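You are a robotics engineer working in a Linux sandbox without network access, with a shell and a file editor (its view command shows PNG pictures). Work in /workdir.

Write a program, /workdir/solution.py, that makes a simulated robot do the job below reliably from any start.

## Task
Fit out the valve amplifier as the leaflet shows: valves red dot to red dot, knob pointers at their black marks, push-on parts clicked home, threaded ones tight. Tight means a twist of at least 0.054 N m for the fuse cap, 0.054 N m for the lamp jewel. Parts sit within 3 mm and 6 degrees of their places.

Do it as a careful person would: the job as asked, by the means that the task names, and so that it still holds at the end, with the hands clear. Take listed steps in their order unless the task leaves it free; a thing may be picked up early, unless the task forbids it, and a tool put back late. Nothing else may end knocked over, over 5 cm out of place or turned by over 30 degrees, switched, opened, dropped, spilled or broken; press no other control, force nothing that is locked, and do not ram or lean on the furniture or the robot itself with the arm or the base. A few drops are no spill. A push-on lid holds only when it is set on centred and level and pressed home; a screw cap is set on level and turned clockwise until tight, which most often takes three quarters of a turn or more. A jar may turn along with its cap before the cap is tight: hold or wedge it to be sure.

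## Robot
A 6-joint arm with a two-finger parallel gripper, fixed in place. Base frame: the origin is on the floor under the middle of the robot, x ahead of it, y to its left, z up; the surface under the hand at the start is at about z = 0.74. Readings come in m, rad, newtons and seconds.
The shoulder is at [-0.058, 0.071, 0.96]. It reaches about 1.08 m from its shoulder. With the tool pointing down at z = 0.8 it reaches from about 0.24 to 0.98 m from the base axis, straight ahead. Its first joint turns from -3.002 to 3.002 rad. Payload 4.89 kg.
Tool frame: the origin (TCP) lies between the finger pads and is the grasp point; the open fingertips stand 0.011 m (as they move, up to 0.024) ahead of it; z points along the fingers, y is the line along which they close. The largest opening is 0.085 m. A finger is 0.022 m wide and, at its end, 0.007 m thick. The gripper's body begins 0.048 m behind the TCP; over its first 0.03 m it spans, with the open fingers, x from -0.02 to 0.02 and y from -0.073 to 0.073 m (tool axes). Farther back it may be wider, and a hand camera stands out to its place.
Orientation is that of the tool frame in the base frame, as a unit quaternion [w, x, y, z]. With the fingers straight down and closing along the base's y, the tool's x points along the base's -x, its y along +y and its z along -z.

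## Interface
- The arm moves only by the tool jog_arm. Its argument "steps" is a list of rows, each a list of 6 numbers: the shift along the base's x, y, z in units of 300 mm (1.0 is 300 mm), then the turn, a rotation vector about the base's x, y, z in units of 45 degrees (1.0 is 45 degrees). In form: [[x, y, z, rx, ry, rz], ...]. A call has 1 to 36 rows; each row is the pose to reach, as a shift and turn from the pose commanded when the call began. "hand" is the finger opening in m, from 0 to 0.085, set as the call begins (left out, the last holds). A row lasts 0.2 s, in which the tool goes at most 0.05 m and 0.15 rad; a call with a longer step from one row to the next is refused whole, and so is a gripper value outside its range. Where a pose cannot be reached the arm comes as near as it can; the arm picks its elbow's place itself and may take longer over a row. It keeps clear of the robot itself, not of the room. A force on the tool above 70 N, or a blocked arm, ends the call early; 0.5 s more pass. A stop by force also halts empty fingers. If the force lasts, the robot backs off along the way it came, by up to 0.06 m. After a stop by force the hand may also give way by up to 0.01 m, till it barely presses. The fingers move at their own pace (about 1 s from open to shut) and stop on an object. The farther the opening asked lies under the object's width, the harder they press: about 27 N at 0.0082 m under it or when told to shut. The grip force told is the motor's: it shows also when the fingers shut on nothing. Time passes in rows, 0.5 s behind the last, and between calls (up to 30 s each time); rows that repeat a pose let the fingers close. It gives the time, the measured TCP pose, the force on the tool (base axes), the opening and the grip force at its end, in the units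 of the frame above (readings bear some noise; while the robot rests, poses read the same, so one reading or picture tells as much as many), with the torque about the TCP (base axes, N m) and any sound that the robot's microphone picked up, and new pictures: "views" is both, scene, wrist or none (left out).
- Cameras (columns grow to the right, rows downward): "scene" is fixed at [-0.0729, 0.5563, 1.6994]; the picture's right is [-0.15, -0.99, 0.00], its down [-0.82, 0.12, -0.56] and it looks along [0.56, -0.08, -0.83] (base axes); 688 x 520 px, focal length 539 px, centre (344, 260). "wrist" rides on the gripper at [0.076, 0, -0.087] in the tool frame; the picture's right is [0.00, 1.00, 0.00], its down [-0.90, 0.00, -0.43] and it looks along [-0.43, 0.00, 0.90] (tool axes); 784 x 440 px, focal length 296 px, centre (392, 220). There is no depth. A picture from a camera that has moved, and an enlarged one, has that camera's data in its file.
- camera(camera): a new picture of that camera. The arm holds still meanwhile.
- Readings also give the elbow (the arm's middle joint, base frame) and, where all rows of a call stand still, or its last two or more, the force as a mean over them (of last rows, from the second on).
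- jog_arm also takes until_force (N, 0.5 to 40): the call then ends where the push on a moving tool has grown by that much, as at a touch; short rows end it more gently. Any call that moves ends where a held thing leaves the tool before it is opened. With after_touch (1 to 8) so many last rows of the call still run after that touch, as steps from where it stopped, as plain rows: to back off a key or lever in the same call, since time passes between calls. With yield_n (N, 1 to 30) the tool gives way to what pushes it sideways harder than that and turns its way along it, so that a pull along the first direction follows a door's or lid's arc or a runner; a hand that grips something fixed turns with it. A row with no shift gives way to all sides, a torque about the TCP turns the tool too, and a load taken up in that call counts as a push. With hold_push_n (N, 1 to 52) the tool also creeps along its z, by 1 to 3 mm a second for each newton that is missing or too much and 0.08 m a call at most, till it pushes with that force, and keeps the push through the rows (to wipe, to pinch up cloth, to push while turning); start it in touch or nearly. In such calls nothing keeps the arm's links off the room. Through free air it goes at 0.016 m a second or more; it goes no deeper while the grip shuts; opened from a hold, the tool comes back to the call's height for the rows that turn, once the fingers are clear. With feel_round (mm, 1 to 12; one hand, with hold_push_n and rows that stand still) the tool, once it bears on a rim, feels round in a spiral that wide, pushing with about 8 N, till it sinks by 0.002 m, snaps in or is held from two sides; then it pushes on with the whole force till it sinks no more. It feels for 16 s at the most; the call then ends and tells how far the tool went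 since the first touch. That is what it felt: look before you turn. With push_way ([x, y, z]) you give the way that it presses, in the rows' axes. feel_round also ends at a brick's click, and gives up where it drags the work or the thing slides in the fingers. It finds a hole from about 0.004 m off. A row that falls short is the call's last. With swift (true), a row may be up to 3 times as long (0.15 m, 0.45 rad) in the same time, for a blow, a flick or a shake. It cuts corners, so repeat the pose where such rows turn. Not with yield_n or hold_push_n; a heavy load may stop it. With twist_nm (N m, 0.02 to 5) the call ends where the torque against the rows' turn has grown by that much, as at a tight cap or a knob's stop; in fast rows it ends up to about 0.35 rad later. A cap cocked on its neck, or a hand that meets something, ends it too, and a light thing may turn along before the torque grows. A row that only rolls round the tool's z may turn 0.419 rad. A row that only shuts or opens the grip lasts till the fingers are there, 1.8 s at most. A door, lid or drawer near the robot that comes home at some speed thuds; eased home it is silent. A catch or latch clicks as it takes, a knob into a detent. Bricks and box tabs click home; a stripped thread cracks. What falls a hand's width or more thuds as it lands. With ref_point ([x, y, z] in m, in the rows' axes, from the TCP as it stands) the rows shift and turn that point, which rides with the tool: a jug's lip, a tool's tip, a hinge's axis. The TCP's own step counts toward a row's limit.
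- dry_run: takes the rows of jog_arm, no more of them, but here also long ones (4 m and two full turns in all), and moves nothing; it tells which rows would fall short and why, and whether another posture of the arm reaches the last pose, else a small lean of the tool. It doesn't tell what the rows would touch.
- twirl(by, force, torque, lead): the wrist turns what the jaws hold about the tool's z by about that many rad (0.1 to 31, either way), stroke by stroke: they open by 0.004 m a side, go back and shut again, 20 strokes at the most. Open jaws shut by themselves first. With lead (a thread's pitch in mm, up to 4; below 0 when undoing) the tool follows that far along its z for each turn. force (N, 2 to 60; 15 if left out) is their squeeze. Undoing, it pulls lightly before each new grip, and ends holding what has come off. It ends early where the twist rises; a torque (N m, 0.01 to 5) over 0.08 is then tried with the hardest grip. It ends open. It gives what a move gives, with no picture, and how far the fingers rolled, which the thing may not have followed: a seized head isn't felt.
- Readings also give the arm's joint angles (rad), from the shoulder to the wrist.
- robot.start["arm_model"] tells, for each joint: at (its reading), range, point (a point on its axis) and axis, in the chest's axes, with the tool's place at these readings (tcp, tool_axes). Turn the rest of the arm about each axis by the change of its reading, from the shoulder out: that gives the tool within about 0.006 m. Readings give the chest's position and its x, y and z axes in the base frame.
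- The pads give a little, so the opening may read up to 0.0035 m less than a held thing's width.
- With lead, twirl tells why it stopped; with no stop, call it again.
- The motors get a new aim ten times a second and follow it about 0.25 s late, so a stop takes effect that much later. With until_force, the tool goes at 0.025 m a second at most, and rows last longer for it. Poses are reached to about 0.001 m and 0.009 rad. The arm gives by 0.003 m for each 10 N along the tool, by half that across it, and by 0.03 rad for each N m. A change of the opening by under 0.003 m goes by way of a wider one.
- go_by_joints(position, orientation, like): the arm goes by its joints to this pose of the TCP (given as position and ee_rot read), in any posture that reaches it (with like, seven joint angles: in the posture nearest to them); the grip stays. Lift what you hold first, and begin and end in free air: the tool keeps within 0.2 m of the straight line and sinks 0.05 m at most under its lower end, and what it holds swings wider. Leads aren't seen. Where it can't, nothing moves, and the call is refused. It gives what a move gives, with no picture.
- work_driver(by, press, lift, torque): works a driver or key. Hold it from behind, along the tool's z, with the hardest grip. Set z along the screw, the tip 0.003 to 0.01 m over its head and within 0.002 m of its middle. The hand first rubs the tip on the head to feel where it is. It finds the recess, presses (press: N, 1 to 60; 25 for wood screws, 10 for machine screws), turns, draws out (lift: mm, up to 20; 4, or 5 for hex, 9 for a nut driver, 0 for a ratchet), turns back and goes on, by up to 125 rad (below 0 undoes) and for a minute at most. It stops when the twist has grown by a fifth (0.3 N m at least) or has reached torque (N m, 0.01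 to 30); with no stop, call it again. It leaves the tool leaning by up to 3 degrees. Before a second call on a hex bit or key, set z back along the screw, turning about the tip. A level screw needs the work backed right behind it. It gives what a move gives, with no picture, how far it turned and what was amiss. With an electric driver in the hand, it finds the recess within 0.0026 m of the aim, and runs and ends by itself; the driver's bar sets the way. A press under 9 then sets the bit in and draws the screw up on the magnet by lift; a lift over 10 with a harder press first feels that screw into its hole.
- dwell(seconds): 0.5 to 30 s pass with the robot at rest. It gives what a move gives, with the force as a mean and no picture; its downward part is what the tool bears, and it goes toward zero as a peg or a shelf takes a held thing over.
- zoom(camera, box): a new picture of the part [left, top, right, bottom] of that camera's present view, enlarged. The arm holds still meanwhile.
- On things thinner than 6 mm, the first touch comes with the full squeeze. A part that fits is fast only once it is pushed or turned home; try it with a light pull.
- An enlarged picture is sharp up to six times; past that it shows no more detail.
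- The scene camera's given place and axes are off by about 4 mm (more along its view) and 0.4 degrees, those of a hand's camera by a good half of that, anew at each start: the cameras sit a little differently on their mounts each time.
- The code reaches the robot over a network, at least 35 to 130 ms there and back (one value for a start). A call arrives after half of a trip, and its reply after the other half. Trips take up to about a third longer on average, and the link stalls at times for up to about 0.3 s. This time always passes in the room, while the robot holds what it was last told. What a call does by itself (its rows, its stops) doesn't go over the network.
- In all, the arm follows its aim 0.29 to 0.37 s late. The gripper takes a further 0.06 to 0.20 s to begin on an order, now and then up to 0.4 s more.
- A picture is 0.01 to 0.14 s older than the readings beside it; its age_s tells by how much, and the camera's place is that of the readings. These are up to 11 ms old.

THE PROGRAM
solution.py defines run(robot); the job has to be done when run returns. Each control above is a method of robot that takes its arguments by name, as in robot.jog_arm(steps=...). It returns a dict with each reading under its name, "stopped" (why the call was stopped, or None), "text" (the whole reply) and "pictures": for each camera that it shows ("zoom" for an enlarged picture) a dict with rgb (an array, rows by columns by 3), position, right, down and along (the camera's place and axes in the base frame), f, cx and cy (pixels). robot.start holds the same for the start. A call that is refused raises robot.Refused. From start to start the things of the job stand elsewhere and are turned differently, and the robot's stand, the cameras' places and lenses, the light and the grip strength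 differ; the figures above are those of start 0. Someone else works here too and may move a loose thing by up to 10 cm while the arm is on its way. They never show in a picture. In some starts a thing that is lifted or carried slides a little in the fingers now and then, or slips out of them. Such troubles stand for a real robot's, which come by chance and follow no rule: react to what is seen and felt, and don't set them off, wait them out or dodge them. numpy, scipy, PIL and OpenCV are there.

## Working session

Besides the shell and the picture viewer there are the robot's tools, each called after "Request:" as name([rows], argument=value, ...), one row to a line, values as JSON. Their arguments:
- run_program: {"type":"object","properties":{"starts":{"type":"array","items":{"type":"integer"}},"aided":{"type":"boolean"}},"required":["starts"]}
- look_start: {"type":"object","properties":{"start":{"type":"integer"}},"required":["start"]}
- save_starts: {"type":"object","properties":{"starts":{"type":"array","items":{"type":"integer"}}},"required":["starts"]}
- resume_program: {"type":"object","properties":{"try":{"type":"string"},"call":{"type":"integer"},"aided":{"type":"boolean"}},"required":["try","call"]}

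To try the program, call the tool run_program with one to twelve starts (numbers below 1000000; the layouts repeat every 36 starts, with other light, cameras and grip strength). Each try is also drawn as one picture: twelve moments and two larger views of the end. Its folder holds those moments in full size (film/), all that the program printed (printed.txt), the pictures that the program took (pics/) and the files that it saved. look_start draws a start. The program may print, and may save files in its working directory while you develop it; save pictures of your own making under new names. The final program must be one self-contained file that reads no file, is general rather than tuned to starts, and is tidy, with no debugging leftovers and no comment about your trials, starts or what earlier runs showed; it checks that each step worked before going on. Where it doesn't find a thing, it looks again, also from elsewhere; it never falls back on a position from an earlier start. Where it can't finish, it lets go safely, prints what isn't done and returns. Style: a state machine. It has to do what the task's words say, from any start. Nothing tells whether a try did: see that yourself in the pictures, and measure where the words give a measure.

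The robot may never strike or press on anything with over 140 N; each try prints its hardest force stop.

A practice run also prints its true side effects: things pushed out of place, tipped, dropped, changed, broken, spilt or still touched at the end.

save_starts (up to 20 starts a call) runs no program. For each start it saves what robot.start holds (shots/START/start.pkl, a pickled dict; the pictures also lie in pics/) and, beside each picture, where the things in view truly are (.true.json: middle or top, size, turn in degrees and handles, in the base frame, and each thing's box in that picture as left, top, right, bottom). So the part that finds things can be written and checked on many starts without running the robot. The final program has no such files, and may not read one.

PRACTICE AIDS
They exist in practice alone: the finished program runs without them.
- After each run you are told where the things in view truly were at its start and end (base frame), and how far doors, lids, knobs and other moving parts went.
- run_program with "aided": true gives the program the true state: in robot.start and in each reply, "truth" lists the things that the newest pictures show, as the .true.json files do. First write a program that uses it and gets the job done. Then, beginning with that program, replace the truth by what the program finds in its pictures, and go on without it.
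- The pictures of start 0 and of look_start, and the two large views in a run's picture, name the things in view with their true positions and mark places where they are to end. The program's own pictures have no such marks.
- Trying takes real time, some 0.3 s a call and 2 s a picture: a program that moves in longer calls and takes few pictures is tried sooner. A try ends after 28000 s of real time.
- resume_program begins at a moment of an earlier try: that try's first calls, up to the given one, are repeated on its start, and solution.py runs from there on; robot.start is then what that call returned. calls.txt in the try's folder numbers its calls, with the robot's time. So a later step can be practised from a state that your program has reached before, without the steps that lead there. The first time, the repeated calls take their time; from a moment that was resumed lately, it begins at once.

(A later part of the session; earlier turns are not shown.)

```bash
cd /workdir && cat dev/src/00_head.py dev/src/10_geometry.py dev/src/20_world.py
```

```text
"""Fits out the valve amplifier in the order of its leaflet.

The hand camera finds the table and the chassis and is calibrated on the chassis' six red dots.  Each part is then
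measured from close by, gripped in a way that suits both where it stands and where it goes, checked in the hand,
felt into its place, and checked again.  Lengths are in metres and angles in radians, in the robot's base frame.
"""
from dataclasses import dataclass, field
from functools import partial

import cv2
import numpy as np
from scipy import ndimage
from scipy.optimize import least_squares
from scipy.spatial.transform import Rotation

MM = 0.001
UP = np.array([0.0, 0.0, 1.0])
TABLE_Z = 0.740
DECK_Z = TABLE_Z + 57.3 * MM
HOLDER_Z = TABLE_Z + 26 * MM


@dataclass(frozen=True)
class Kind:
    """The shape of one sort of part.  Heights count from the part's foot."""
    name: str
    radius: float
    height: float
    width: float  # between the pads when gripped
    grip: tuple  # lowest and highest point of the wall that the pads hold
    rim: float  # height of the foot over the deck where it first meets its socket
    seat: float  # height of the foot over the deck when it is home
    push: float  # force that seats it
    keyed: bool = False
    threaded: bool = False


def kind_in_mm(name, radius, height, width, grip, rim, seat, push, **flags):
    return Kind(name, radius * MM, height * MM, width * MM, (grip[0] * MM, grip[1] * MM), rim * MM, seat * MM,
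                push, **flags)


SMALL = kind_in_mm("small valve", 10.5, 52, 21, (25, 42), 23.6, 2.7, 14, keyed=True)
SHIELD = kind_in_mm("valve shield", 14.5, 58, 29, (28, 56), 54, 4.7, 10)
OUTPUT = kind_in_mm("output valve", 16, 84, 28.4, (44, 70), 14.7, 1.7, 12, keyed=True)
RECTIFIER = kind_in_mm("rectifier valve", 16, 102, 31, (58, 86), 14.7, 1.7, 12, keyed=True)
FUSE = kind_in_mm("glass fuse", 3, 32, 6.3, (24, 32), 21.5, 0.7, 3)
CAP = kind_in_mm("fuse cap", 9, 22, 17.5, (7, 22), 32.7, 17.7, 4, threaded=True)
JEWEL = kind_in_mm("lamp jewel", 10, 17, 19.9, (3, 11), 14, 8, 4, threaded=True)
KNOB = kind_in_mm("pointer knob", 17.5, 15, 12.2, (5, 15), 13.5, 3.7, 8, keyed=True)

# The chassis in its own frame: x along the row of valves, y toward the transformers.
CHASSIS_HALF = np.array([200, 95]) * MM
DOTS = np.array([[x, -30] for x in (-160, -105, -50, 20, 85, 150)]) * MM
VALVE_ROW, CONTROL_ROW = -7.2, -67.1
STEPS = [(kind, np.array([x, y]) * MM) for kind, y, xs in (
    (SMALL, VALVE_ROW, (-160, -105, -50)), (SHIELD, VALVE_ROW, (-160, -105, -50)), (OUTPUT, VALVE_ROW, (20, 85)),
    (RECTIFIER, VALVE_ROW, (150,)), (FUSE, CONTROL_ROW, (75,)), (CAP, CONTROL_ROW, (75,)),
    (JEWEL, CONTROL_ROW, (150,)), (KNOB, CONTROL_ROW, (-132, -77, -22))) for x in xs]
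POSTS = np.array(  # x, y, radius, height of what stands on the bare deck
    [(x, VALVE_ROW, 12.4, 23.6) for x in (-160, -105, -50)] + [(x, VALVE_ROW, 16, 14.7) for x in (20, 85, 150)]
    + [(x, CONTROL_ROW, 3, 13) for x in (-132, -77, -22)]
    + [(75, CONTROL_ROW, 9, 14), (75, CONTROL_ROW, 5.5, 21.5), (150, CONTROL_ROW, 10, 4.5),
       (150, CONTROL_ROW, 7, 14)]) * MM
TRANSFORMERS = np.array([(-115, 66, 25, 27, 73), (25, 66, 40, 27, 73), (141, 66, 49, 27, 73)]) * MM  # x, y, half sizes, height


# ---------------------------------------------------------------------------------------------------------------------
# Geometry.  A hand pose is [x, y, z, yaw, tilt]: the fingers lean by tilt toward the heading yaw and close across it.

CAMERA_PLACE = np.array([0.076, 0, -0.087])
CAMERA_AXES = np.array([[0, 1, 0], [-0.903, 0, -0.430], [-0.430, 0, 0.903]]).T  # right, down, along


def wrap(angle):
    return (angle + np.pi) % (2 * np.pi) - np.pi


def unit(v):
    return v / np.linalg.norm(v, axis=-1, keepdims=True)


def heading(yaw):
    return np.stack([np.cos(yaw), np.sin(yaw), np.zeros_like(yaw)], -1)


def bearing(v):
    return np.arctan2(v[..., 1], v[..., 0])


def spin(yaw):
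    """Rotation about the vertical."""
    return np.array([[np.cos(yaw), -np.sin(yaw), 0], [np.sin(yaw), np.cos(yaw), 0], [0, 0, 1]])


def tool_axes(poses):
    """Rotation matrices of hand poses."""
    ahead, tilt = heading(poses[..., 3]), poses[..., 4:5]
    z = np.sin(tilt) * ahead - np.cos(tilt) * UP
    y = np.cross(UP, ahead)
    return np.stack([np.cross(y, z), y, z], -1)


def raised(poses, height):
    return poses + np.array([0, 0, height, 0, 0])


def shifted(pose, shift):
    return pose + np.r_[shift, 0, 0]


def turned(pose, centre, angles):
    """The pose turned by each angle about the vertical through centre."""
    return np.array([np.r_[centre + spin(a) @ (pose[:3] - centre), pose[3] + a, pose[4]] for a in angles])


def between(a, b, step, turn):
    """Evenly spaced poses from a (left out) to b."""
    n = max(1.0, np.linalg.norm(b[:3] - a[:3]) / step, np.linalg.norm(b[3:] - a[3:]) / turn)
    return np.linspace(a, b, int(np.ceil(n - 1e-6)) + 1)[1:]


@dataclass
class Frame:
    """A level frame."""
    origin: np.ndarray
    yaw: float

    def world(self, xy, z):
        xy = np.asarray(xy, float)
        flat = self.origin[:2] + xy @ spin(self.yaw)[:2, :2].T
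        return np.concatenate([flat, np.broadcast_to(z, xy.shape[:-1])[..., None]], -1)

    def local(self, points):
        return (points[..., :2] - self.origin[:2]) @ spin(self.yaw)[:2, :2]


def fingertip(opening):
    """How far the fingertips stand ahead of the TCP."""
    link = 57.15 * MM
    return 24 * MM - link * (1 - np.sqrt(1 - (opening / 2 / link - 0.09) ** 2))


def hand_spheres(opening):
    """Spheres (x, y, z, radius in the tool frame) that cover the gripper and its camera."""
    h, t = opening / 2 / MM, fingertip(opening) / MM
    knuckle, crank = np.array([h + 25, t - 45.5]), np.array([58, -63 - h / 2])
    side = [(x, h + y, t, 0) for x in (-11, -5.5, 0, 5.5, 11) for y in (0, 7.5)]
    side += [(x, h + 3.75, t - z, 3.9) for x in (-7.3, 0, 7.3) for z in (4, 12, 22, 33)]
    side += [(x, h + 10, t - z, 4.2) for x in (-3.5, 3.5) for z in (11, 20, 29, 38)]
    side += [(x, h + 15, t - 43, 7) for x in (-7, 7)]
    side += [(x, *(knuckle + k * (crank - knuckle)), 7.5) for x in (-7, 7) for k in (0, 0.25, 0.5, 0.75, 1)]
    side += [(x, h + 7, t - 45, 6.5) for x in (-13, 13)]
    side += [(0, 42, -84, 20), (0, 22, -80, 24), (-41, 12, -96, 15), (-41, 12, -110, 15)]
    middle = [(0, 0, -70, 22), (80, 0, -99.5, 23), (55, 0, -112, 16)] + [(0, 0, z, 41) for z in range(-125, -250, -30)]
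    return np.array(side + [(x, -y, z, r) for x, y, z, r in side] + middle) * MM


class Kinematics:
    """Closed-form model of the arm in its elbow-up posture."""
    UPPER, FORE, SIDE, WRIST, HAND = 0.425, 0.392, 0.134, 0.1, 0.242
    REACH, ROLL = 0.813, 2.9

    def __init__(self, start):
        self.shoulder = np.array(start["chest position"]) + start["arm_model"]["point"][0]

    def solve(self, poses):
        """Whether the poses are in reach, the wrist's roll there, and spheres that cover wrist and forearm."""
        axes = tool_axes(poses)
        x, z = axes[..., 0], axes[..., 2]
        centre = poses[:, :3] - self.HAND * z
        out = centre - self.shoulder
        radius = np.linalg.norm(out[:, :2], axis=1)
        ahead = heading(bearing(out) - np.arcsin(np.minimum(1, self.SIDE / radius)))
        left = np.cross(UP, ahead)
        back = unit(np.cross(left, z))
        roll = np.arctan2(np.sum(np.cross(back, x) * z, 1), np.sum(back * x, 1))
        knee = centre + self.WRIST * back
        end = knee - self.SIDE * left
        along, height = np.sum((end - self.shoulder) * ahead, 1), end[:, 2] - self.shoulder[2]
        span = np.hypot(along, height)
        bend = np.clip((self.UPPER ** 2 + span ** 2 - self.FORE ** 2) / (2 * self.UPPER * span), -1, 1)
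        rise = np.arctan2(height, along) + np.arccos(bend)
        elbow = self.shoulder + self.UPPER * (np.cos(rise)[:, None] * ahead + np.sin(rise)[:, None] * UP)
        ok = (span < self.REACH) & (span > 0.17) & (along > 0.05) & (abs(roll) < self.ROLL)
        points = [centre - 0.05 * back, centre, knee + 0.05 * back, knee - 0.07 * left, end, end - 0.05 * left]
        points += [end + k * (elbow - end) for k in (0.2, 0.4, 0.6)]
        return ok, roll, np.stack(points, 1)

    def unwound(self, poses):
        """The same poses with their yaw on the side of the wrist's stop where the arm really is."""
        poses = np.array(poses, float, ndmin=2)
        _, roll, _ = self.solve(poses)
        guess = bearing(poses[:, :3] - self.shoulder) - roll
        poses[:, 3] = guess + wrap(poses[:, 3] - guess)
        return poses


# ---------------------------------------------------------------------------------------------------------------------
# What stands in the room, and how near the arm comes to it.

@dataclass(eq=False)
class Part:
    kind: Kind
    foot: np.ndarray
    axis: np.ndarray = field(default_factory=UP.copy)  # from the foot to the top
    yaw: float = 0.0  # of an upright keyed part; equals the chassis' yaw when it is fitted
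    fitted: bool = False

    @property
    def upright(self):
        return self.axis[2] > 0.9

    @property
    def middle(self):
        return self.foot + self.axis * self.kind.height / 2


def corner_gap(a, b):
    """Signed distance to a shape, from the signed distances to two of its bounds at right angles."""
    return np.hypot(np.maximum(a, 0), np.maximum(b, 0)) + np.minimum(np.maximum(a, b), 0)


def box_gap(frame, half, top, points):
    x, y = (abs(frame.local(points)) - half).T
    return corner_gap(corner_gap(x, y), points[:, 2] - top)


def rod_gap(foot, axis, radius, length, points):
    offset = points - foot
    along = offset @ axis
    side = np.sqrt(np.maximum(np.einsum("ij,ij->i", offset, offset) - along ** 2, 0))
    return corner_gap(side - radius, np.maximum(-along, along - length))


class World:
    """The table's frame has x pointing away from the robot.  Walls are assumed along its three far edges."""
    HOLDER_HALF = np.array([95, 28]) * MM
    EASEL_HALF, EASEL_HEIGHT, EASEL_SLOPE = np.array([0.097, 0.21]), 0.265, np.radians(63)

    def __init__(self, kinematics):
        self.kinematics = kinematics
        self.table = self.table_half = self.chassis = self.easel = None
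        self.holders, self.parts = [], []

    def easel_gap(self, points):
        ahead = self.easel.local(points)[:, 0] + self.EASEL_HALF[0]
        slope = (points[:, 2] - TABLE_Z) * np.cos(self.EASEL_SLOPE) - ahead * np.sin(self.EASEL_SLOPE)
        return np.maximum(slope, box_gap(self.easel, self.EASEL_HALF, TABLE_Z + self.EASEL_HEIGHT, points)) - 8 * MM

    def solids(self, skip):
        """Each thing on the table, grown by the doubt about its place: (middle, extent, top, distance function)."""
        def box(frame, half, top):
            return frame.origin, np.hypot(*half), top, partial(box_gap, frame, half, top)

        def rod(foot, axis, radius, length):
            return (foot + axis * length / 2, radius + length / 2 * np.hypot(*axis[:2]),
                    foot[2] + max(0, length * axis[2]) + radius, partial(rod_gap, foot, axis, radius, length))

        if self.easel:
            yield self.easel.origin, 0.25, TABLE_Z + self.EASEL_HEIGHT, self.easel_gap
        if self.chassis:
            yield box(self.chassis, CHASSIS_HALF + 1 * MM, DECK_Z)
            for x, y, half_x, half_y, height in TRANSFORMERS:
                yield box(Frame(self.chassis.world((x, y), 0), self.chassis.yaw), (half_x, half_y), DECK_Z + height)
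            for x, y, radius, height in POSTS:
                yield rod(self.chassis.world((x, y), DECK_Z), UP, radius, height)
        for holder in self.holders:
            yield box(holder, self.HOLDER_HALF + 2 * MM, HOLDER_Z)
        for part in self.parts:
            if part not in skip:
                doubt = 0 if part.fitted else 2 * MM
                yield rod(part.foot, part.axis, part.kind.radius + doubt, part.kind.height + doubt)

    def gap(self, points, radii, skip=(), far=30 * MM):
        """Distance from spheres to the nearest thing on the table or wall, up to far."""
        gap = np.full(len(points), far)
        if self.table:
            u, v = self.table.local(points).T
            gap = np.minimum(gap, np.minimum(self.table_half[0] - u, self.table_half[1] - abs(v)) - radii)
        x, y, z = points.T.copy()
        bottom, span = z - radii - far, radii + far
        for middle, extent, top, distance in self.solids(skip):
            near = np.flatnonzero((abs(x - middle[0]) < span + extent) & (bottom < top))
            near = near[abs(y[near] - middle[1]) < span[near] + extent]
            if len(near):
                gap[near] = np.minimum(gap[near], distance(points[near]) - radii[near])
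        return gap

    def clearance(self, poses, opening, skip=(), load=None):
        """Least distance of arm, hand and load (spheres in the tool frame) at each pose; -1 when out of reach."""
        ok, _, arm = self.kinematics.solve(poses)
        spheres = hand_spheres(opening) if load is None else np.vstack([hand_spheres(opening), load])
        hand = poses[ok, None, :3] + spheres[:, :3] @ tool_axes(poses[ok]).transpose(0, 2, 1)
        points = np.concatenate([hand, arm[ok]], 1).reshape(-1, 3)
        radii = np.r_[spheres[:, 3], np.full(arm.shape[1], 0.05)]
        every = np.tile(radii, ok.sum())
        gap = np.minimum(self.gap(points, every, skip), points[:, 2] - every - TABLE_Z)
        result = np.full(len(poses), -1.0)
        result[ok] = gap.reshape(-1, len(radii)).min(1)
        return result

    def path_clearance(self, waypoints, opening, skip=(), load=None):
        poses = np.vstack([waypoints[0]] + [between(a, b, 12 * MM, 0.1) for a, b in zip(waypoints, waypoints[1:])])
        ok, roll, _ = self.kinematics.solve(poses)
        if not ok[1:].all() or abs(np.diff(roll)).max() > 1:
            return -1.0
        return self.clearance(poses[1:], opening, skip, load).min()
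```

```bash
cd /workdir && cat dev/src/30_plan.py dev/src/40_arm.py
```

```text
# ---------------------------------------------------------------------------------------------------------------------
# Planning: grips, viewpoints and routes.

PAD_HALF = 11 * MM
SLACK = 10 * MM  # how much wider than a part the fingers open
STROKE_SLACK = 6 * MM  # the same between the strokes that turn a thread
TILTS = np.radians([0, 8, -8, 16, -16, 24, -24, 32, -32, 40, -40, 48, -48])
YAWS = np.radians(np.arange(0, 360, 10))


@dataclass
class Grip:
    """A hand pose relative to an upright part: the TCP lies reach ahead of the part's axis and height over its foot."""
    yaw: float
    tilt: float
    reach: float
    height: float
    width: float
    offset: float = 0.0  # of the gripped middle, toward a knob's pointer
    cost: float = 0.0

    def pose(self, foot, part_yaw):
        yaw = part_yaw + self.yaw
        tcp = foot + self.reach * heading(yaw) + self.offset * heading(part_yaw + np.pi / 2) + self.height * UP
        return np.r_[tcp, yaw, self.tilt]


def make_grip(kind, yaw, tilt, width=None, offset=0.0, cost=0.0):
    """The grip whose lowest pad corner is at the lower end of the wall, with the part's axis well inside the pads."""
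    width = width or kind.width
    lean, side = abs(tilt), np.copysign(1, tilt)
    level = min(0.6 * (kind.grip[1] - kind.grip[0]), 12 * MM)
    far = 2 * PAD_HALF / np.cos(lean) - level * np.tan(lean)
    corner = (min(far, level / max(np.tan(lean), 1e-6)) - level * np.tan(lean)) / 2
    tip = fingertip(width)
    return Grip(yaw, tilt, side * (PAD_HALF * np.cos(lean) - tip * np.sin(lean) - corner),
                kind.grip[0] + PAD_HALF * np.sin(lean) + tip * np.cos(lean), width, offset, cost + 3 * lean)


def grips_for(kind):
    if kind is not KNOB:
        return [make_grip(kind, yaw, tilt) for tilt in TILTS for yaw in YAWS]
    across = [make_grip(kind, yaw, tilt) for tilt in TILTS for yaw in (0.5 * np.pi, 1.5 * np.pi)]
    return across + [make_grip(kind, yaw, tilt, 30 * MM, 2.4 * MM, 3) for tilt in TILTS for yaw in (0, np.pi)]


def lying_grips(part):
    """(grip, pose) for a part on its side: the hand leans toward its top, and a quarter turn stands it up."""
    kind, tip = part.kind, fingertip(part.kind.width)
    radius = part.middle[2] - TABLE_Z
    for tilt in np.radians([45, 55, 35, 62, 28]):
        for along in (0.5, 0.3, 0.7):
            edge = kind.grip[0] + along * (kind.grip[1] - kind.grip[0]) - 0.1 * (kind.grip[1] - kind.grip[0])
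            lift = max(1.2 * MM, radius - 13 * MM) + PAD_HALF * np.sin(tilt) + tip * np.cos(tilt) - radius
            height = edge + tip * np.sin(tilt)
            for side in (-1, 1):
                yaw = bearing(side * -part.axis)
                pose = np.r_[part.foot + height * part.axis + lift * UP, yaw, side * tilt]
                cost = 3 * abs(tilt - np.pi / 4) + abs(along - 0.5)
                yield Grip(0, side * (tilt - np.pi / 2), side * lift, height, kind.width, 0, cost), pose


def tightness(clearance):
    """Cost of a small clearance."""
    return np.where(clearance > 0.7 * MM, 4 * MM / (np.maximum(clearance, 0) + 1 * MM), np.inf)


class Planner:
    def __init__(self, world):
        self.world, self.kinematics = world, world.kinematics

    def column_costs(self, poses, grips, rise, skip):
        """Cost of going straight down to each pose from rise above it, with the fingers shut or a little open."""
        widths = np.array([grip.width for grip in grips])
        clearance = np.ones(len(grips))
        for width in set(widths):
            for height, slack in [(0, 0), (0, SLACK), (rise, SLACK)] + [(h, SLACK) for h in np.arange(0.015, rise, 0.02)]:
                ok = (clearance > 0) & (widths == width)
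                clearance[ok] = np.minimum(
                    clearance[ok], self.world.clearance(raised(poses[ok], height), width + slack, skip))
        return tightness(clearance)

    def pick_rise(self, part):
        """How far a part must be lifted before it may move sideways."""
        kind = part.kind
        return max(kind.height - kind.grip[0], HOLDER_Z - part.foot[2]) + 25 * MM

    def place_rise(self, kind):
        return max(kind.rim - kind.seat + 25 * MM, kind.height - kind.grip[0] + 20 * MM)

    def pick_costs(self, part, grips, yaw):
        poses = np.array([grip.pose(part.foot, yaw) for grip in grips])
        return self.column_costs(poses, grips, self.pick_rise(part), (part,)) + [grip.cost for grip in grips]

    def place_costs(self, kind, grips, foot, yaw, skip):
        poses = np.array([grip.pose(foot, yaw) for grip in grips])
        return self.column_costs(poses, grips, self.place_rise(kind), skip)

    def direct(self, part, seat, yaw, under):
        """The best grip for taking a part straight to its seat, and the part's yaw there; None if there is none."""
        kind, grips = part.kind, grips_for(part.kind)
        pick = self.pick_costs(part, grips, part.yaw)
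        place = self.place_costs(kind, grips, seat, yaw, (part, *under))
        if kind.keyed:
            best = np.argmin(pick + place)
            return (grips[best], yaw) if np.isfinite((pick + place)[best]) else None
        pick, place = pick.reshape(len(TILTS), -1), place.reshape(len(TILTS), -1)
        if kind.threaded:
            place = place + 6 / (0.2 + self.turning_room(grips, seat, yaw, (part, *under)))
        row = np.argmin(pick.min(1) + place.min(1))
        if not np.isfinite(pick[row].min() + place[row].min()):
            return None
        here, there = np.argmin(pick[row]), np.argmin(place[row])
        return grips[row * len(YAWS) + here], yaw + YAWS[there] - YAWS[here]

    def turning_room(self, grips, seat, yaw, skip):
        """For each tilt and yaw, the angle (up to a quarter turn each way) through which the hand can turn at the seat."""
        poses = np.array([grip.pose(seat, yaw) for grip in grips])
        free = (self.world.clearance(poses, grips[0].width + STROKE_SLACK, skip) > 1.5 * MM).reshape(len(TILTS), -1)
        steps = sum(np.cumprod([np.roll(free, sign * k, 1) for k in range(10)], 0).sum(0) for sign in (-1, 1))
        return np.maximum(steps - 2, 0) * YAWS[1]

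    def free_spots(self, part):
        """Roomy places on the table within easy reach, the best first."""
        world = self.world
        u, v = np.meshgrid(*(np.arange(0.08 - half, half - 0.08, 0.02) for half in world.table_half))
        spots = world.table.world(np.stack([u.ravel(), v.ravel()], -1), TABLE_Z)
        radius = np.linalg.norm((spots - self.kinematics.shoulder)[:, :2], axis=1)
        room = world.gap(spots + 5 * MM * UP, np.zeros(len(spots)), (part,), far=0.09)
        score = room - 0.5 * np.maximum(0, abs(radius - 0.58) - 0.14)
        score -= 0.02 * np.linalg.norm(spots - part.middle, axis=1)
        chosen = []
        for spot in spots[[i for i in np.argsort(-score) if room[i] > part.kind.radius + 15 * MM]]:
            if len(chosen) < 6 and all(np.linalg.norm(spot - other) > 0.05 for other in chosen):
                chosen.append(spot)
        return chosen

    def route(self, start, goal, opening, skip=(), load=None):
        """Waypoints from start to goal that keep clear of everything, as low and short as may be; else None."""
        start, goal = self.kinematics.unwound([start, goal])
        ends = self.world.clearance(np.array([start, goal]), opening, skip, load)
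        wanted = min(20 * MM, 0.8 * ends[ends > -1].min(initial=1))
        best, best_clearance = None, min(0, wanted) - 1 * MM
        for waypoints in self.routes(start, goal):
            clearance = self.world.path_clearance([start, *waypoints, goal], opening, skip, load)
            if clearance >= wanted:
                return [*waypoints, goal]
            if clearance > best_clearance:
                best, best_clearance = [*waypoints, goal], clearance
        return best

    def routes(self, start, goal):
        def at(pose, z, xy=None):
            return np.r_[pose[:2] if xy is None else xy, z, pose[3:]]

        yield []
        heights = max(start[2], goal[2]) + np.array([0, 0.03, 0.06, 0.1, 0.15, 0.22])
        for z in heights:
            yield [at(start, z), at(goal, z)]
        shoulder = self.kinematics.shoulder
        hubs = [shoulder + radius * heading(bearing(point - shoulder))
                for radius in (0.55, 0.42, 0.7) for point in (goal[:3], (start[:3] + goal[:3]) / 2, start[:3])]
        if self.world.table:
            hubs.append(shoulder + 0.5 * heading(bearing(self.world.table.origin - shoulder)))
        for z in np.r_[heights[2:], 1.1, 1.2]:
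            for hub in hubs:
                turn = [at(start, z, hub[:2]), at(goal, z, hub[:2])]
                for rise in (1, 0.4, 0):
                    yield [at(start, start[2] + rise * max(0, z - start[2])), *turn,
                           at(goal, goal[2] + rise * max(0, z - goal[2]))]

    def viewpoint(self, target, distance, direction, yaw, opening, yaw_weight=0.1):
        """A clear pose whose camera sees target from about this distance and direction, with about this yaw."""
        home = unit((self.kinematics.shoulder - target) * [1, 1, 0])
        ways = unit(direction + np.outer([0, 0.2, 0.45, 0.8], home))
        grid = np.meshgrid(YAWS, np.radians([-36, -24, -12, 0, 12, 24, 36]), [1, 1.25, 1.6, 2.1], range(len(ways)))
        yaws, tilts, scales, way = (values.ravel() for values in grid)
        poses = np.c_[target + ways[way] * (distance * scales)[:, None], yaws, tilts]
        axes = tool_axes(poses)
        poses[:, :3] -= axes @ CAMERA_PLACE
        ray = np.einsum("nij,ni->nj", axes @ CAMERA_AXES, -ways[way])
        across, down = np.arctan2(ray[:, 0], ray[:, 2]), np.arctan2(ray[:, 1], ray[:, 2])
        cost = (abs(down + 0.27) + 0.5 * abs(across) + 0.5 * abs(tilts) + 1.2 * (scales - 1) + 0.8 * way
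                + yaw_weight * abs(wrap(yaws - yaw)))
        order = [i for i in np.argsort(cost) if abs(across[i]) < 0.6 and -0.5 < down[i] < -0.02]
        for batch in np.array_split(order, len(order) // 60 + 1):
            clear = self.world.clearance(poses[batch], opening) > 18 * MM
            if clear.any():
                return poses[batch][np.argmax(clear)]
        return None

    def staging(self, part):
        """A grip, a free place on the table and a yaw there, for a part that cannot go straight to its seat."""
        kind = part.kind
        if part.upright:
            grips = grips_for(kind)
            picks = np.array([grip.pose(part.foot, part.yaw) for grip in grips])
            costs = self.pick_costs(part, grips, part.yaw)
        else:
            grips, picks = zip(*lying_grips(part))
            costs = self.column_costs(np.array(picks), grips, 50 * MM, (part,)) + [grip.cost for grip in grips]
        for index in np.argsort(costs)[:min(8, np.isfinite(costs).sum())]:
            for spot in self.free_spots(part):
                yaws = part.yaw + YAWS
                poses = np.array([grips[index].pose(spot, yaw) for yaw in yaws])
                cost = self.column_costs(poses, [grips[index]] * len(yaws), self.pick_rise(part), (part,))
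                cost += 0.2 * abs(self.kinematics.solve(poses)[1])
                if np.isfinite(cost.min()):
                    yield grips[index], picks[index], spot, yaws[np.argmin(cost)]

    def turning_window(self, pose, centre, opening, skip):
        """How far the hand can turn about the vertical through centre: (clockwise, counterclockwise)."""
        limits = []
        for sign in (-1, 1):
            clear = self.world.clearance(turned(pose, centre, sign * 0.03 * np.arange(1, 80)), opening, skip) > 1.5 * MM
            limits.append(0.03 * np.sum(np.cumprod(clear)))
        return limits


# ---------------------------------------------------------------------------------------------------------------------
# Moving the arm.

class Trouble(Exception):
    """A step did not go as planned."""


class Arm:
    """Rows count from the pose last commanded, so that pose is tracked here as the aim."""
    GIVE = np.array([0.15, 0.15, 0.33]) * MM  # per newton

    def __init__(self, robot, kinematics):
        self.robot, self.kinematics = robot, kinematics
        self.read(robot.start)
        self.opening = self.width
        self.aim, self.aim_axes = self.pose, self.axes

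    def read(self, reply):
        w, x, y, z = reply["ee_rot"]
        self.position, self.axes = np.array(reply["position"]), Rotation.from_quat([x, y, z, w]).as_matrix()
        yaw = bearing(self.axes[:, 1]) - np.pi / 2
        tilt = np.arctan2(self.axes[:, 2] @ heading(yaw), -self.axes[2, 2])
        self.pose = self.kinematics.unwound(np.r_[self.position, yaw, tilt])[0]
        self.force = np.array(reply.get("mean force") or reply["force"])
        self.torque, self.width = np.array(reply["ft_torque"]), reply["grip_width"]
        self.stopped, self.text = reply.get("stopped"), reply["text"]

    def jog(self, poses, hold=0, hand=None, **options):
        """One call through these poses, standing still for hold more rows.  Tells whether it ran to its end."""
        poses = np.vstack([poses, np.repeat([poses[-1]], hold, 0)])
        turns = Rotation.from_matrix(tool_axes(poses) @ self.aim_axes.T).as_rotvec()
        rows = np.c_[(poses[:, :3] - self.aim[:3]) / 0.3, turns / (np.pi / 4)].round(6)
        if hand is not None:
            self.opening = options["hand"] = float(np.clip(hand, 0, 0.085))
        self.read(self.robot.jog_arm(steps=rows.tolist(), views="none", **options))
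        if "on the row's line" in self.text:
            path = np.linspace(self.aim, poses[-1], 200)
            self.aim = path[np.argmin(np.linalg.norm(path[:, :3] - self.position, axis=1))]
            self.aim_axes = tool_axes(self.aim)
            return False
        self.aim, self.aim_axes = poses[-1], tool_axes(poses[-1])
        if self.stopped or np.linalg.norm(self.position - self.aim[:3]) > 6 * MM:
            self.aim, self.aim_axes = self.pose, self.axes
            return False
        return True

    def near_aim(self, pose):
        """The same pose, with its yaw counted on from the aim's."""
        return np.r_[pose[:3], self.aim[3] + wrap(pose[3] - self.aim[3]), pose[4]]

    def line(self, goal, step=0.02, turn=0.1, **options):
        """A short straight move."""
        goal = self.near_aim(goal)
        step = max(step, np.linalg.norm(goal[:3] - self.aim[:3]) / 30)
        return self.jog(between(self.aim, goal, step, turn), **options)

    def follow(self, waypoints, hand=None):
        """A move through free air that pauses at each corner."""
        self.aim = self.kinematics.unwound(self.aim)[0]
        rows, last = [], self.aim
        for waypoint in waypoints:
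            if np.linalg.norm(waypoint - last) > 1e-4 or not rows:
                rows += [*between(last, waypoint, 0.04, 0.13), waypoint]
            last = waypoint
        while rows:
            count = sum(np.cumprod([np.linalg.norm(row[3:] - self.aim[3:]) < 2.7 for row in rows[:36]]))
            if not self.jog(np.array(rows[:count]), hand=hand):
                return False
            rows, hand = rows[count:], None
        return True

    def set_hand(self, opening):
        return self.jog(self.aim[None], hand=opening)

    def feel(self):
        """The mean force while standing still."""
        self.jog(self.aim[None], hold=3)
        return self.force

    def heard(self, sound):
        return any(line.startswith("heard") and sound in line for line in self.text.splitlines())
```

```bash
cd /workdir && cat dev/src/50_view.py dev/src/70_eyes.py
```

```text
# ---------------------------------------------------------------------------------------------------------------------
# Pictures.

class View:
    """A picture and its camera.  lens is the shared correction of that camera: shift, turn and focal length."""
    FREE_ROWS = 240  # the fingers show below this row of the hand camera

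    def __init__(self, picture, lens, rows=None):
        self.rgb, self.lens = np.ascontiguousarray(picture["rgb"][:rows, :, :3]), lens
        u, _, vt = np.linalg.svd(np.array([picture["right"], picture["down"], picture["along"]]).T)
        self.stated = np.array(picture["position"]), u @ vt, picture["f"]
        self.centre = np.array([picture["cx"], picture["cy"]])

    def camera(self):
        position, axes, f = self.stated
        turn = Rotation.from_rotvec(self.lens[3:6]).as_matrix()
        return position + axes @ self.lens[:3], axes @ turn, f * (1 + self.lens[6])

    @property
    def position(self):
        return self.camera()[0]

    def pixels(self, points):
        position, axes, f = self.camera()
        q = (points - position) @ axes
        return self.centre + f * q[..., :2] / np.maximum(q[..., 2:], 1e-3)

    def rays(self, pixels):
        _, axes, f = self.camera()
        flat = (np.asarray(pixels) - self.centre) / f
        return unit(np.concatenate([flat, np.ones_like(flat[..., :1])], -1) @ axes.T)

    def on_level(self, pixels, z):
        rays, position = self.rays(pixels), self.position
        return position + rays * (z - position[2]) / rays[..., 2:]

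    def sample(self, points, image=None):
        """The image (the picture, if none is given) at these points; nan where they are out of sight."""
        image = np.float32(self.rgb if image is None else image)
        at = np.float32(np.clip(self.pixels(points) - 0.5, -9, 9999))
        values = cv2.remap(image, at.reshape(-1, at.shape[-2], 2), None, cv2.INTER_LINEAR,
                           borderMode=cv2.BORDER_CONSTANT, borderValue=(np.nan,) * 4)
        return values.reshape(at.shape[:-1] + image.shape[2:])

    def colours(self, blur=0.8):
        """Brightness, and the logarithms of red over green and of green over blue."""
        smooth = cv2.GaussianBlur(np.float32(self.rgb), (0, 0), blur)
        red, green, blue = np.log(smooth + 3).transpose(2, 0, 1)
        return smooth.mean(2), red - green, green - blue

    def table_mask(self):
        _, warm, yellow = self.colours(1.0)
        return np.float32((warm > 0.33) & (warm - yellow > 0.25))


def level_grid(frame, half, step, z):
    """Points on a level rectangle, rows along the frame's y and columns along its x."""
    x, y = (np.arange(-round(h / step), round(h / step) + 1) * step for h in np.broadcast_to(half, 2))
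    return frame.world(np.stack(np.meshgrid(x, y), -1), z)


def blobs(mask):
    """The connected patches of a mask."""
    count, labels = cv2.connectedComponents(np.uint8(mask))
    return [labels == i for i in range(1, count)]


def table_points(views, base):
    """Points of the room's table level where the pictures show the table's colour."""
    points = level_grid(Frame(base, 0), 1.5, 4 * MM, TABLE_Z)
    mask = np.any([view.sample(points, view.table_mask()) > 0.5 for view in views], 0)
    mask = cv2.morphologyEx(np.uint8(mask), cv2.MORPH_OPEN, np.ones((5, 5)))
    _, labels, stats, _ = cv2.connectedComponentsWithStats(mask)
    return points[(mask > 0) & (stats[labels, cv2.CC_STAT_AREA] > 300)]


def find_table(views, base):
    """The table's frame and half sizes, or None."""
    points = table_points(views, base)
    if len(points) < 8000:
        return None
    centre, sizes, angle = cv2.minAreaRect(np.float32(points[:, :2]))
    yaw = np.radians(angle) + (np.pi / 2 if sizes[0] > sizes[1] else 0)
    yaw += np.pi * (heading(yaw)[:2] @ (centre - base[:2]) < 0)
    return Frame(np.r_[centre, TABLE_Z], wrap(yaw)), np.sort(sizes) / 2


def find_easel(views, table, half):
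    """The frame of the easel whose sloping sheet best explains where paper hides the table."""
    masks = []
    for view in views:
        light, warm, yellow = view.colours(1.0)
        rows, columns = np.indices(light.shape) + 0.5
        behind = table.local(view.on_level(np.stack([columns, rows], -1), TABLE_Z))
        cloth = view.table_mask()
        paper = ((abs(warm - 0.05) < 0.13) & (warm + yellow > -0.02) & (light > np.median(light[cloth > 0]))
                 & np.all(abs(behind) < half - 0.02, -1))
        masks.append(cv2.GaussianBlur(np.float32(paper) - 2 * cloth, (0, 0), 1.5))
    run = World.EASEL_HEIGHT / np.tan(World.EASEL_SLOPE)

    def scores(places, count):
        up, side = (g.ravel() for g in np.meshgrid((np.arange(count) + 0.5) / count, np.linspace(-1, 1, 2 * count)))
        ahead, yaw = heading(places[:, None, 2]), places[:, None, 2]
        points = (table.world(places[:, None, :2], TABLE_Z) + up[:, None] * World.EASEL_HEIGHT * UP
                  + (run * up - World.EASEL_HALF[0])[:, None] * ahead
                  + side[:, None] * World.EASEL_HALF[1] * heading(yaw + np.pi / 2))
        return sum(np.nansum(view.sample(points, mask), 1) for view, mask in zip(views, masks))

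    def around(middle, spans, counts):
        axes = [m + np.linspace(-span, span, count) for m, span, count in zip(middle, spans, counts)]
        return np.stack(np.meshgrid(*axes), -1).reshape(-1, 3)

    places = around((half[0] - 0.16, 0, table.yaw), (0.1, half[1] - 0.15, 0.3), (11, 41, 7))
    for count, shrink in ((8, 1), (20, 0.4), (40, 0.15), (60, 0)):
        best = places[np.argmax(scores(places, count))]
        places = around(best, shrink * np.array([0.02, 0.02, 0.1]), (7, 7, 7))
    return Frame(table.world(best[:2], TABLE_Z), best[2])


def find_deck(views, table, half):
    """The middle of the largest patch of the deck's blue."""
    points = level_grid(table, half, 4 * MM, DECK_Z)
    blue = [view.sample(points, np.float32(sum(view.colours()[1:]) < -0.04)) > 0.5 for view in views]
    density = cv2.GaussianBlur(np.float32(np.any(blue, 0)), (0, 0), 22, borderType=cv2.BORDER_CONSTANT)
    return points[density > 0.8 * density.max()].mean(0) if density.max() > 0.1 else None


def find_chassis(view, middle):
    """The chassis' frame from the row of red dots on its blue deck, or None."""
    points = level_grid(Frame(middle, 0), 0.28, 1 * MM, DECK_Z)
    _, warm, _ = view.colours(0.6)
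    warm = np.nan_to_num(view.sample(points, warm))
    around = cv2.medianBlur(np.uint8(np.clip(warm * 100 + 100, 0, 255)), 17) / 100 - 1
    count, labels, stats, _ = cv2.connectedComponentsWithStats(np.uint8((warm > around + 0.45) & (around < 0.05)))
    spots = np.array([points[labels == i].mean(0) for i in range(1, count) if 15 < stats[i, cv2.CC_STAT_AREA] < 110])
    best, best_score = None, 3.5
    for a in spots:
        for b in spots:
            for i, j in zip(*np.triu_indices(len(DOTS), 3)):
                if abs(np.linalg.norm(b - a) / (DOTS[j, 0] - DOTS[i, 0]) - 1) < 0.03:
                    frame = Frame((a + b) / 2, bearing(b - a))
                    frame.origin = frame.world(-(DOTS[i] + DOTS[j]) / 2, DECK_Z)
                    misses = np.linalg.norm(frame.world(DOTS, DECK_Z)[:, None] - spots, axis=2).min(1)
                    score = np.sum(np.exp(-(misses / (4 * MM)) ** 2))
                    if score > best_score:
                        best, best_score = frame, score
    return best


def dot_sightings(view, chassis, search):
    """(view, index, pixel) for each red dot of the chassis that shows whole within search of its place."""
    sightings, step = [], 0.2 * MM
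    for index, place in enumerate(chassis.world(DOTS, DECK_Z)):
        points = level_grid(Frame(place, 0), search + 5 * MM, step, DECK_Z)
        red, green, blue = np.nan_to_num(view.sample(points)).transpose(2, 0, 1)
        for blob in blobs(red > 1.5 * green + 5):
            if not 25 < blob.sum() * (step / MM) ** 2 < 55:
                continue
            near = ndimage.binary_dilation(blob, iterations=5)
            ring = ndimage.binary_dilation(near, iterations=3) & ~near
            shade = green + blue - red
            outside, inside = np.median(shade[ring]), np.median(shade[blob])
            if np.mean(blue[ring] > 0.9 * red[ring]) < 0.9 or green[ring].min() < 1:
                continue
            weight = np.clip((outside - shade[near]) / (outside - inside) / 0.6 - 1 / 3, 0, 1)
            spread = np.linalg.eigvalsh(np.cov(points[near][:, :2].T, aweights=weight))
            if spread[1] < 1.12 * spread[0]:
                sightings.append((view, index, view.pixels(np.average(points[near], 0, weight))))
    return sightings


def fit_chassis(sightings, chassis, lens=None):
    """The chassis' frame and the typical miss.  If lens is given, the camera's correction is fitted too, in place."""
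    doubt = np.array([4 * MM] * 3 + [0.006] * 3 + [0.005])

    def misses(x):
        prior = x[3:] / doubt * 0.1 if lens is not None else []
        if lens is not None:
            lens[:] = x[3:]
        places = Frame(x[:2], x[2]).world(DOTS, DECK_Z)
        return np.r_[np.ravel([(view.on_level(pixel, DECK_Z) - places[index])[:2] / MM
                               for view, index, pixel in sightings]), prior]

    start = np.r_[chassis.origin[:2], chassis.yaw, [] if lens is None else lens]
    rough = least_squares(misses, start, x_scale=MM, loss="soft_l1", f_scale=2)
    x = least_squares(misses, rough.x, x_scale=MM, loss="cauchy", f_scale=0.2).x
    return Frame(np.r_[x[:2], DECK_Z], x[2]), np.percentile(abs(misses(x)), 80) * MM


# ---------------------------------------------------------------------------------------------------------------------
# Looking round.

class Eyes:
    """Takes the hand camera to where things can be seen, and keeps the world up to date."""

    def __init__(self, robot, arm, planner):
        self.robot, self.arm, self.planner, self.world = robot, arm, planner, planner.world
        self.lens = np.zeros(7)
        self.wide = robot.start["pictures"]["wrist"]

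    def go(self, goal, opening=None):
        """Takes the empty hand to goal along a clear route."""
        for _ in range(3):
            route = self.planner.route(self.arm.aim, goal, max(self.arm.opening, opening or 0))
            if route and self.arm.follow(route, hand=opening):
                return
            self.arm.line(raised(self.arm.aim, 0.04))
        raise Trouble("the hand could not get to its place")

    def picture(self):
        return View(self.robot.camera(camera="wrist")["pictures"]["wrist"], self.lens, View.FREE_ROWS)

    def zoom(self, points, margin=0.0, rows=View.FREE_ROWS):
        """An enlarged picture of these points with a margin round them, as far as they are in sight."""
        arm, wide = self.arm, self.wide
        q = (np.atleast_2d(points) - arm.position - arm.axes @ CAMERA_PLACE) @ arm.axes @ CAMERA_AXES
        q[:, 2] = np.maximum(q[:, 2], 0.05)
        at, pad = wide["f"] * q[:, :2] / q[:, 2:] + [wide["cx"], wide["cy"]], wide["f"] * margin / q[:, 2:]
        size = np.array([wide["rgb"].shape[1], rows])
        low, high = np.clip((at - pad).min(0), 0, size - 40), np.clip((at + pad).max(0), 40, size)
        picture = self.robot.zoom(camera="wrist", box=[int(v) for v in (*low, *high)])["pictures"]["zoom"]
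        return View(picture, self.lens, int(picture["cy"] + (rows - wide["cy"]) * picture["f"] / wide["f"]))

    def aim_at(self, target, distance, direction=UP, yaw=None, yaw_weight=0.1):
        yaw = self.arm.aim[3] if yaw is None else yaw
        pose = self.planner.viewpoint(target, distance, unit(direction), yaw, self.arm.opening, yaw_weight)
        if pose is None:
            raise Trouble("there is no clear place to look from")
        self.go(pose)

    def overview(self, attempt):
        """Finds the table, the chassis and the leaflet's easel from high above."""
        arm, world, base = self.arm, self.world, self.world.kinematics.shoulder
        pictures = self.robot.start["pictures"]
        seen = table_points([View(pictures["scene"], np.zeros(7)), View(self.wide, self.lens, View.FREE_ROWS)], base)
        middle = (seen.mean(0) if len(seen) else arm.position) - base
        ahead = bearing(middle)
        place = base + heading(ahead) * np.clip(np.hypot(*middle[:2]) - 0.2 + 0.06 * attempt, 0.4, 0.65)
        place[2] = TABLE_Z + 0.52 - 0.04 * attempt
        arm.follow([np.r_[place, arm.aim[3:]]], hand=0.04)
        views = []
        for turn, tilt in ((0, 0), (0.5, 0.35), (-0.5, 0.35)):
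            arm.follow(world.kinematics.unwound(np.r_[place, ahead + turn, tilt]))
            views.append(self.picture())
        table = find_table(views, base)
        if table is None:
            raise Trouble("the table was not found")
        world.table, world.table_half = table
        self.overviews = views
        world.easel, deck = find_easel(views, *table), find_deck(views, *table)
        if deck is not None:
            self.aim_at(deck, 0.42)
            world.chassis = find_chassis(self.zoom(deck, 0.2), deck)
        if world.chassis is None:
            raise Trouble("the chassis was not found")

    def calibrate(self):
        """Looks at the chassis' dots from many sides, and fits the chassis' place and the camera's errors to them."""
        world, views = self.world, []
        ahead = bearing(world.chassis.origin - world.kinematics.shoulder)
        for k, turn in enumerate(np.linspace(2.5, -2.5, 8)):
            target = world.chassis.world(((-0.105, 0.085)[k // 2 % 2], -0.03), DECK_Z)
            side = heading(world.chassis.yaw - np.pi / 2 + (-0.9, 0, 0.9)[k % 3])
            self.aim_at(target, (0.2, 0.3)[k % 2], UP + 0.3 * side, ahead + turn, 1.5)
            views.append(self.zoom(target, (0.075, 0.15)[k % 2]))
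        for search in (18 * MM, 3 * MM):
            sightings = [s for view in views for s in dot_sightings(view, world.chassis, search)]
            if len(sightings) < 12:
                raise Trouble("too few of the chassis' dots were seen")
            world.chassis, miss = fit_chassis(sightings, world.chassis, self.lens)
        if miss > 0.4 * MM:
            raise Trouble("the camera could not be calibrated")
        self.calibration = len(sightings), miss

    def survey_views(self):
        world, views = self.world, []
        for row, u in enumerate((-0.62, 0, 0.55)):
            for v in (-0.72, -0.24, 0.24, 0.72)[::(-1) ** row]:
                target = world.table.world(world.table_half * (u, v), TABLE_Z)
                if world.easel_gap(target[None])[0] > -0.01:
                    self.aim_at(target, 0.4, UP, world.table.yaw, 0.5)
                    views.append(self.zoom(target, 0.19))
        return views
```

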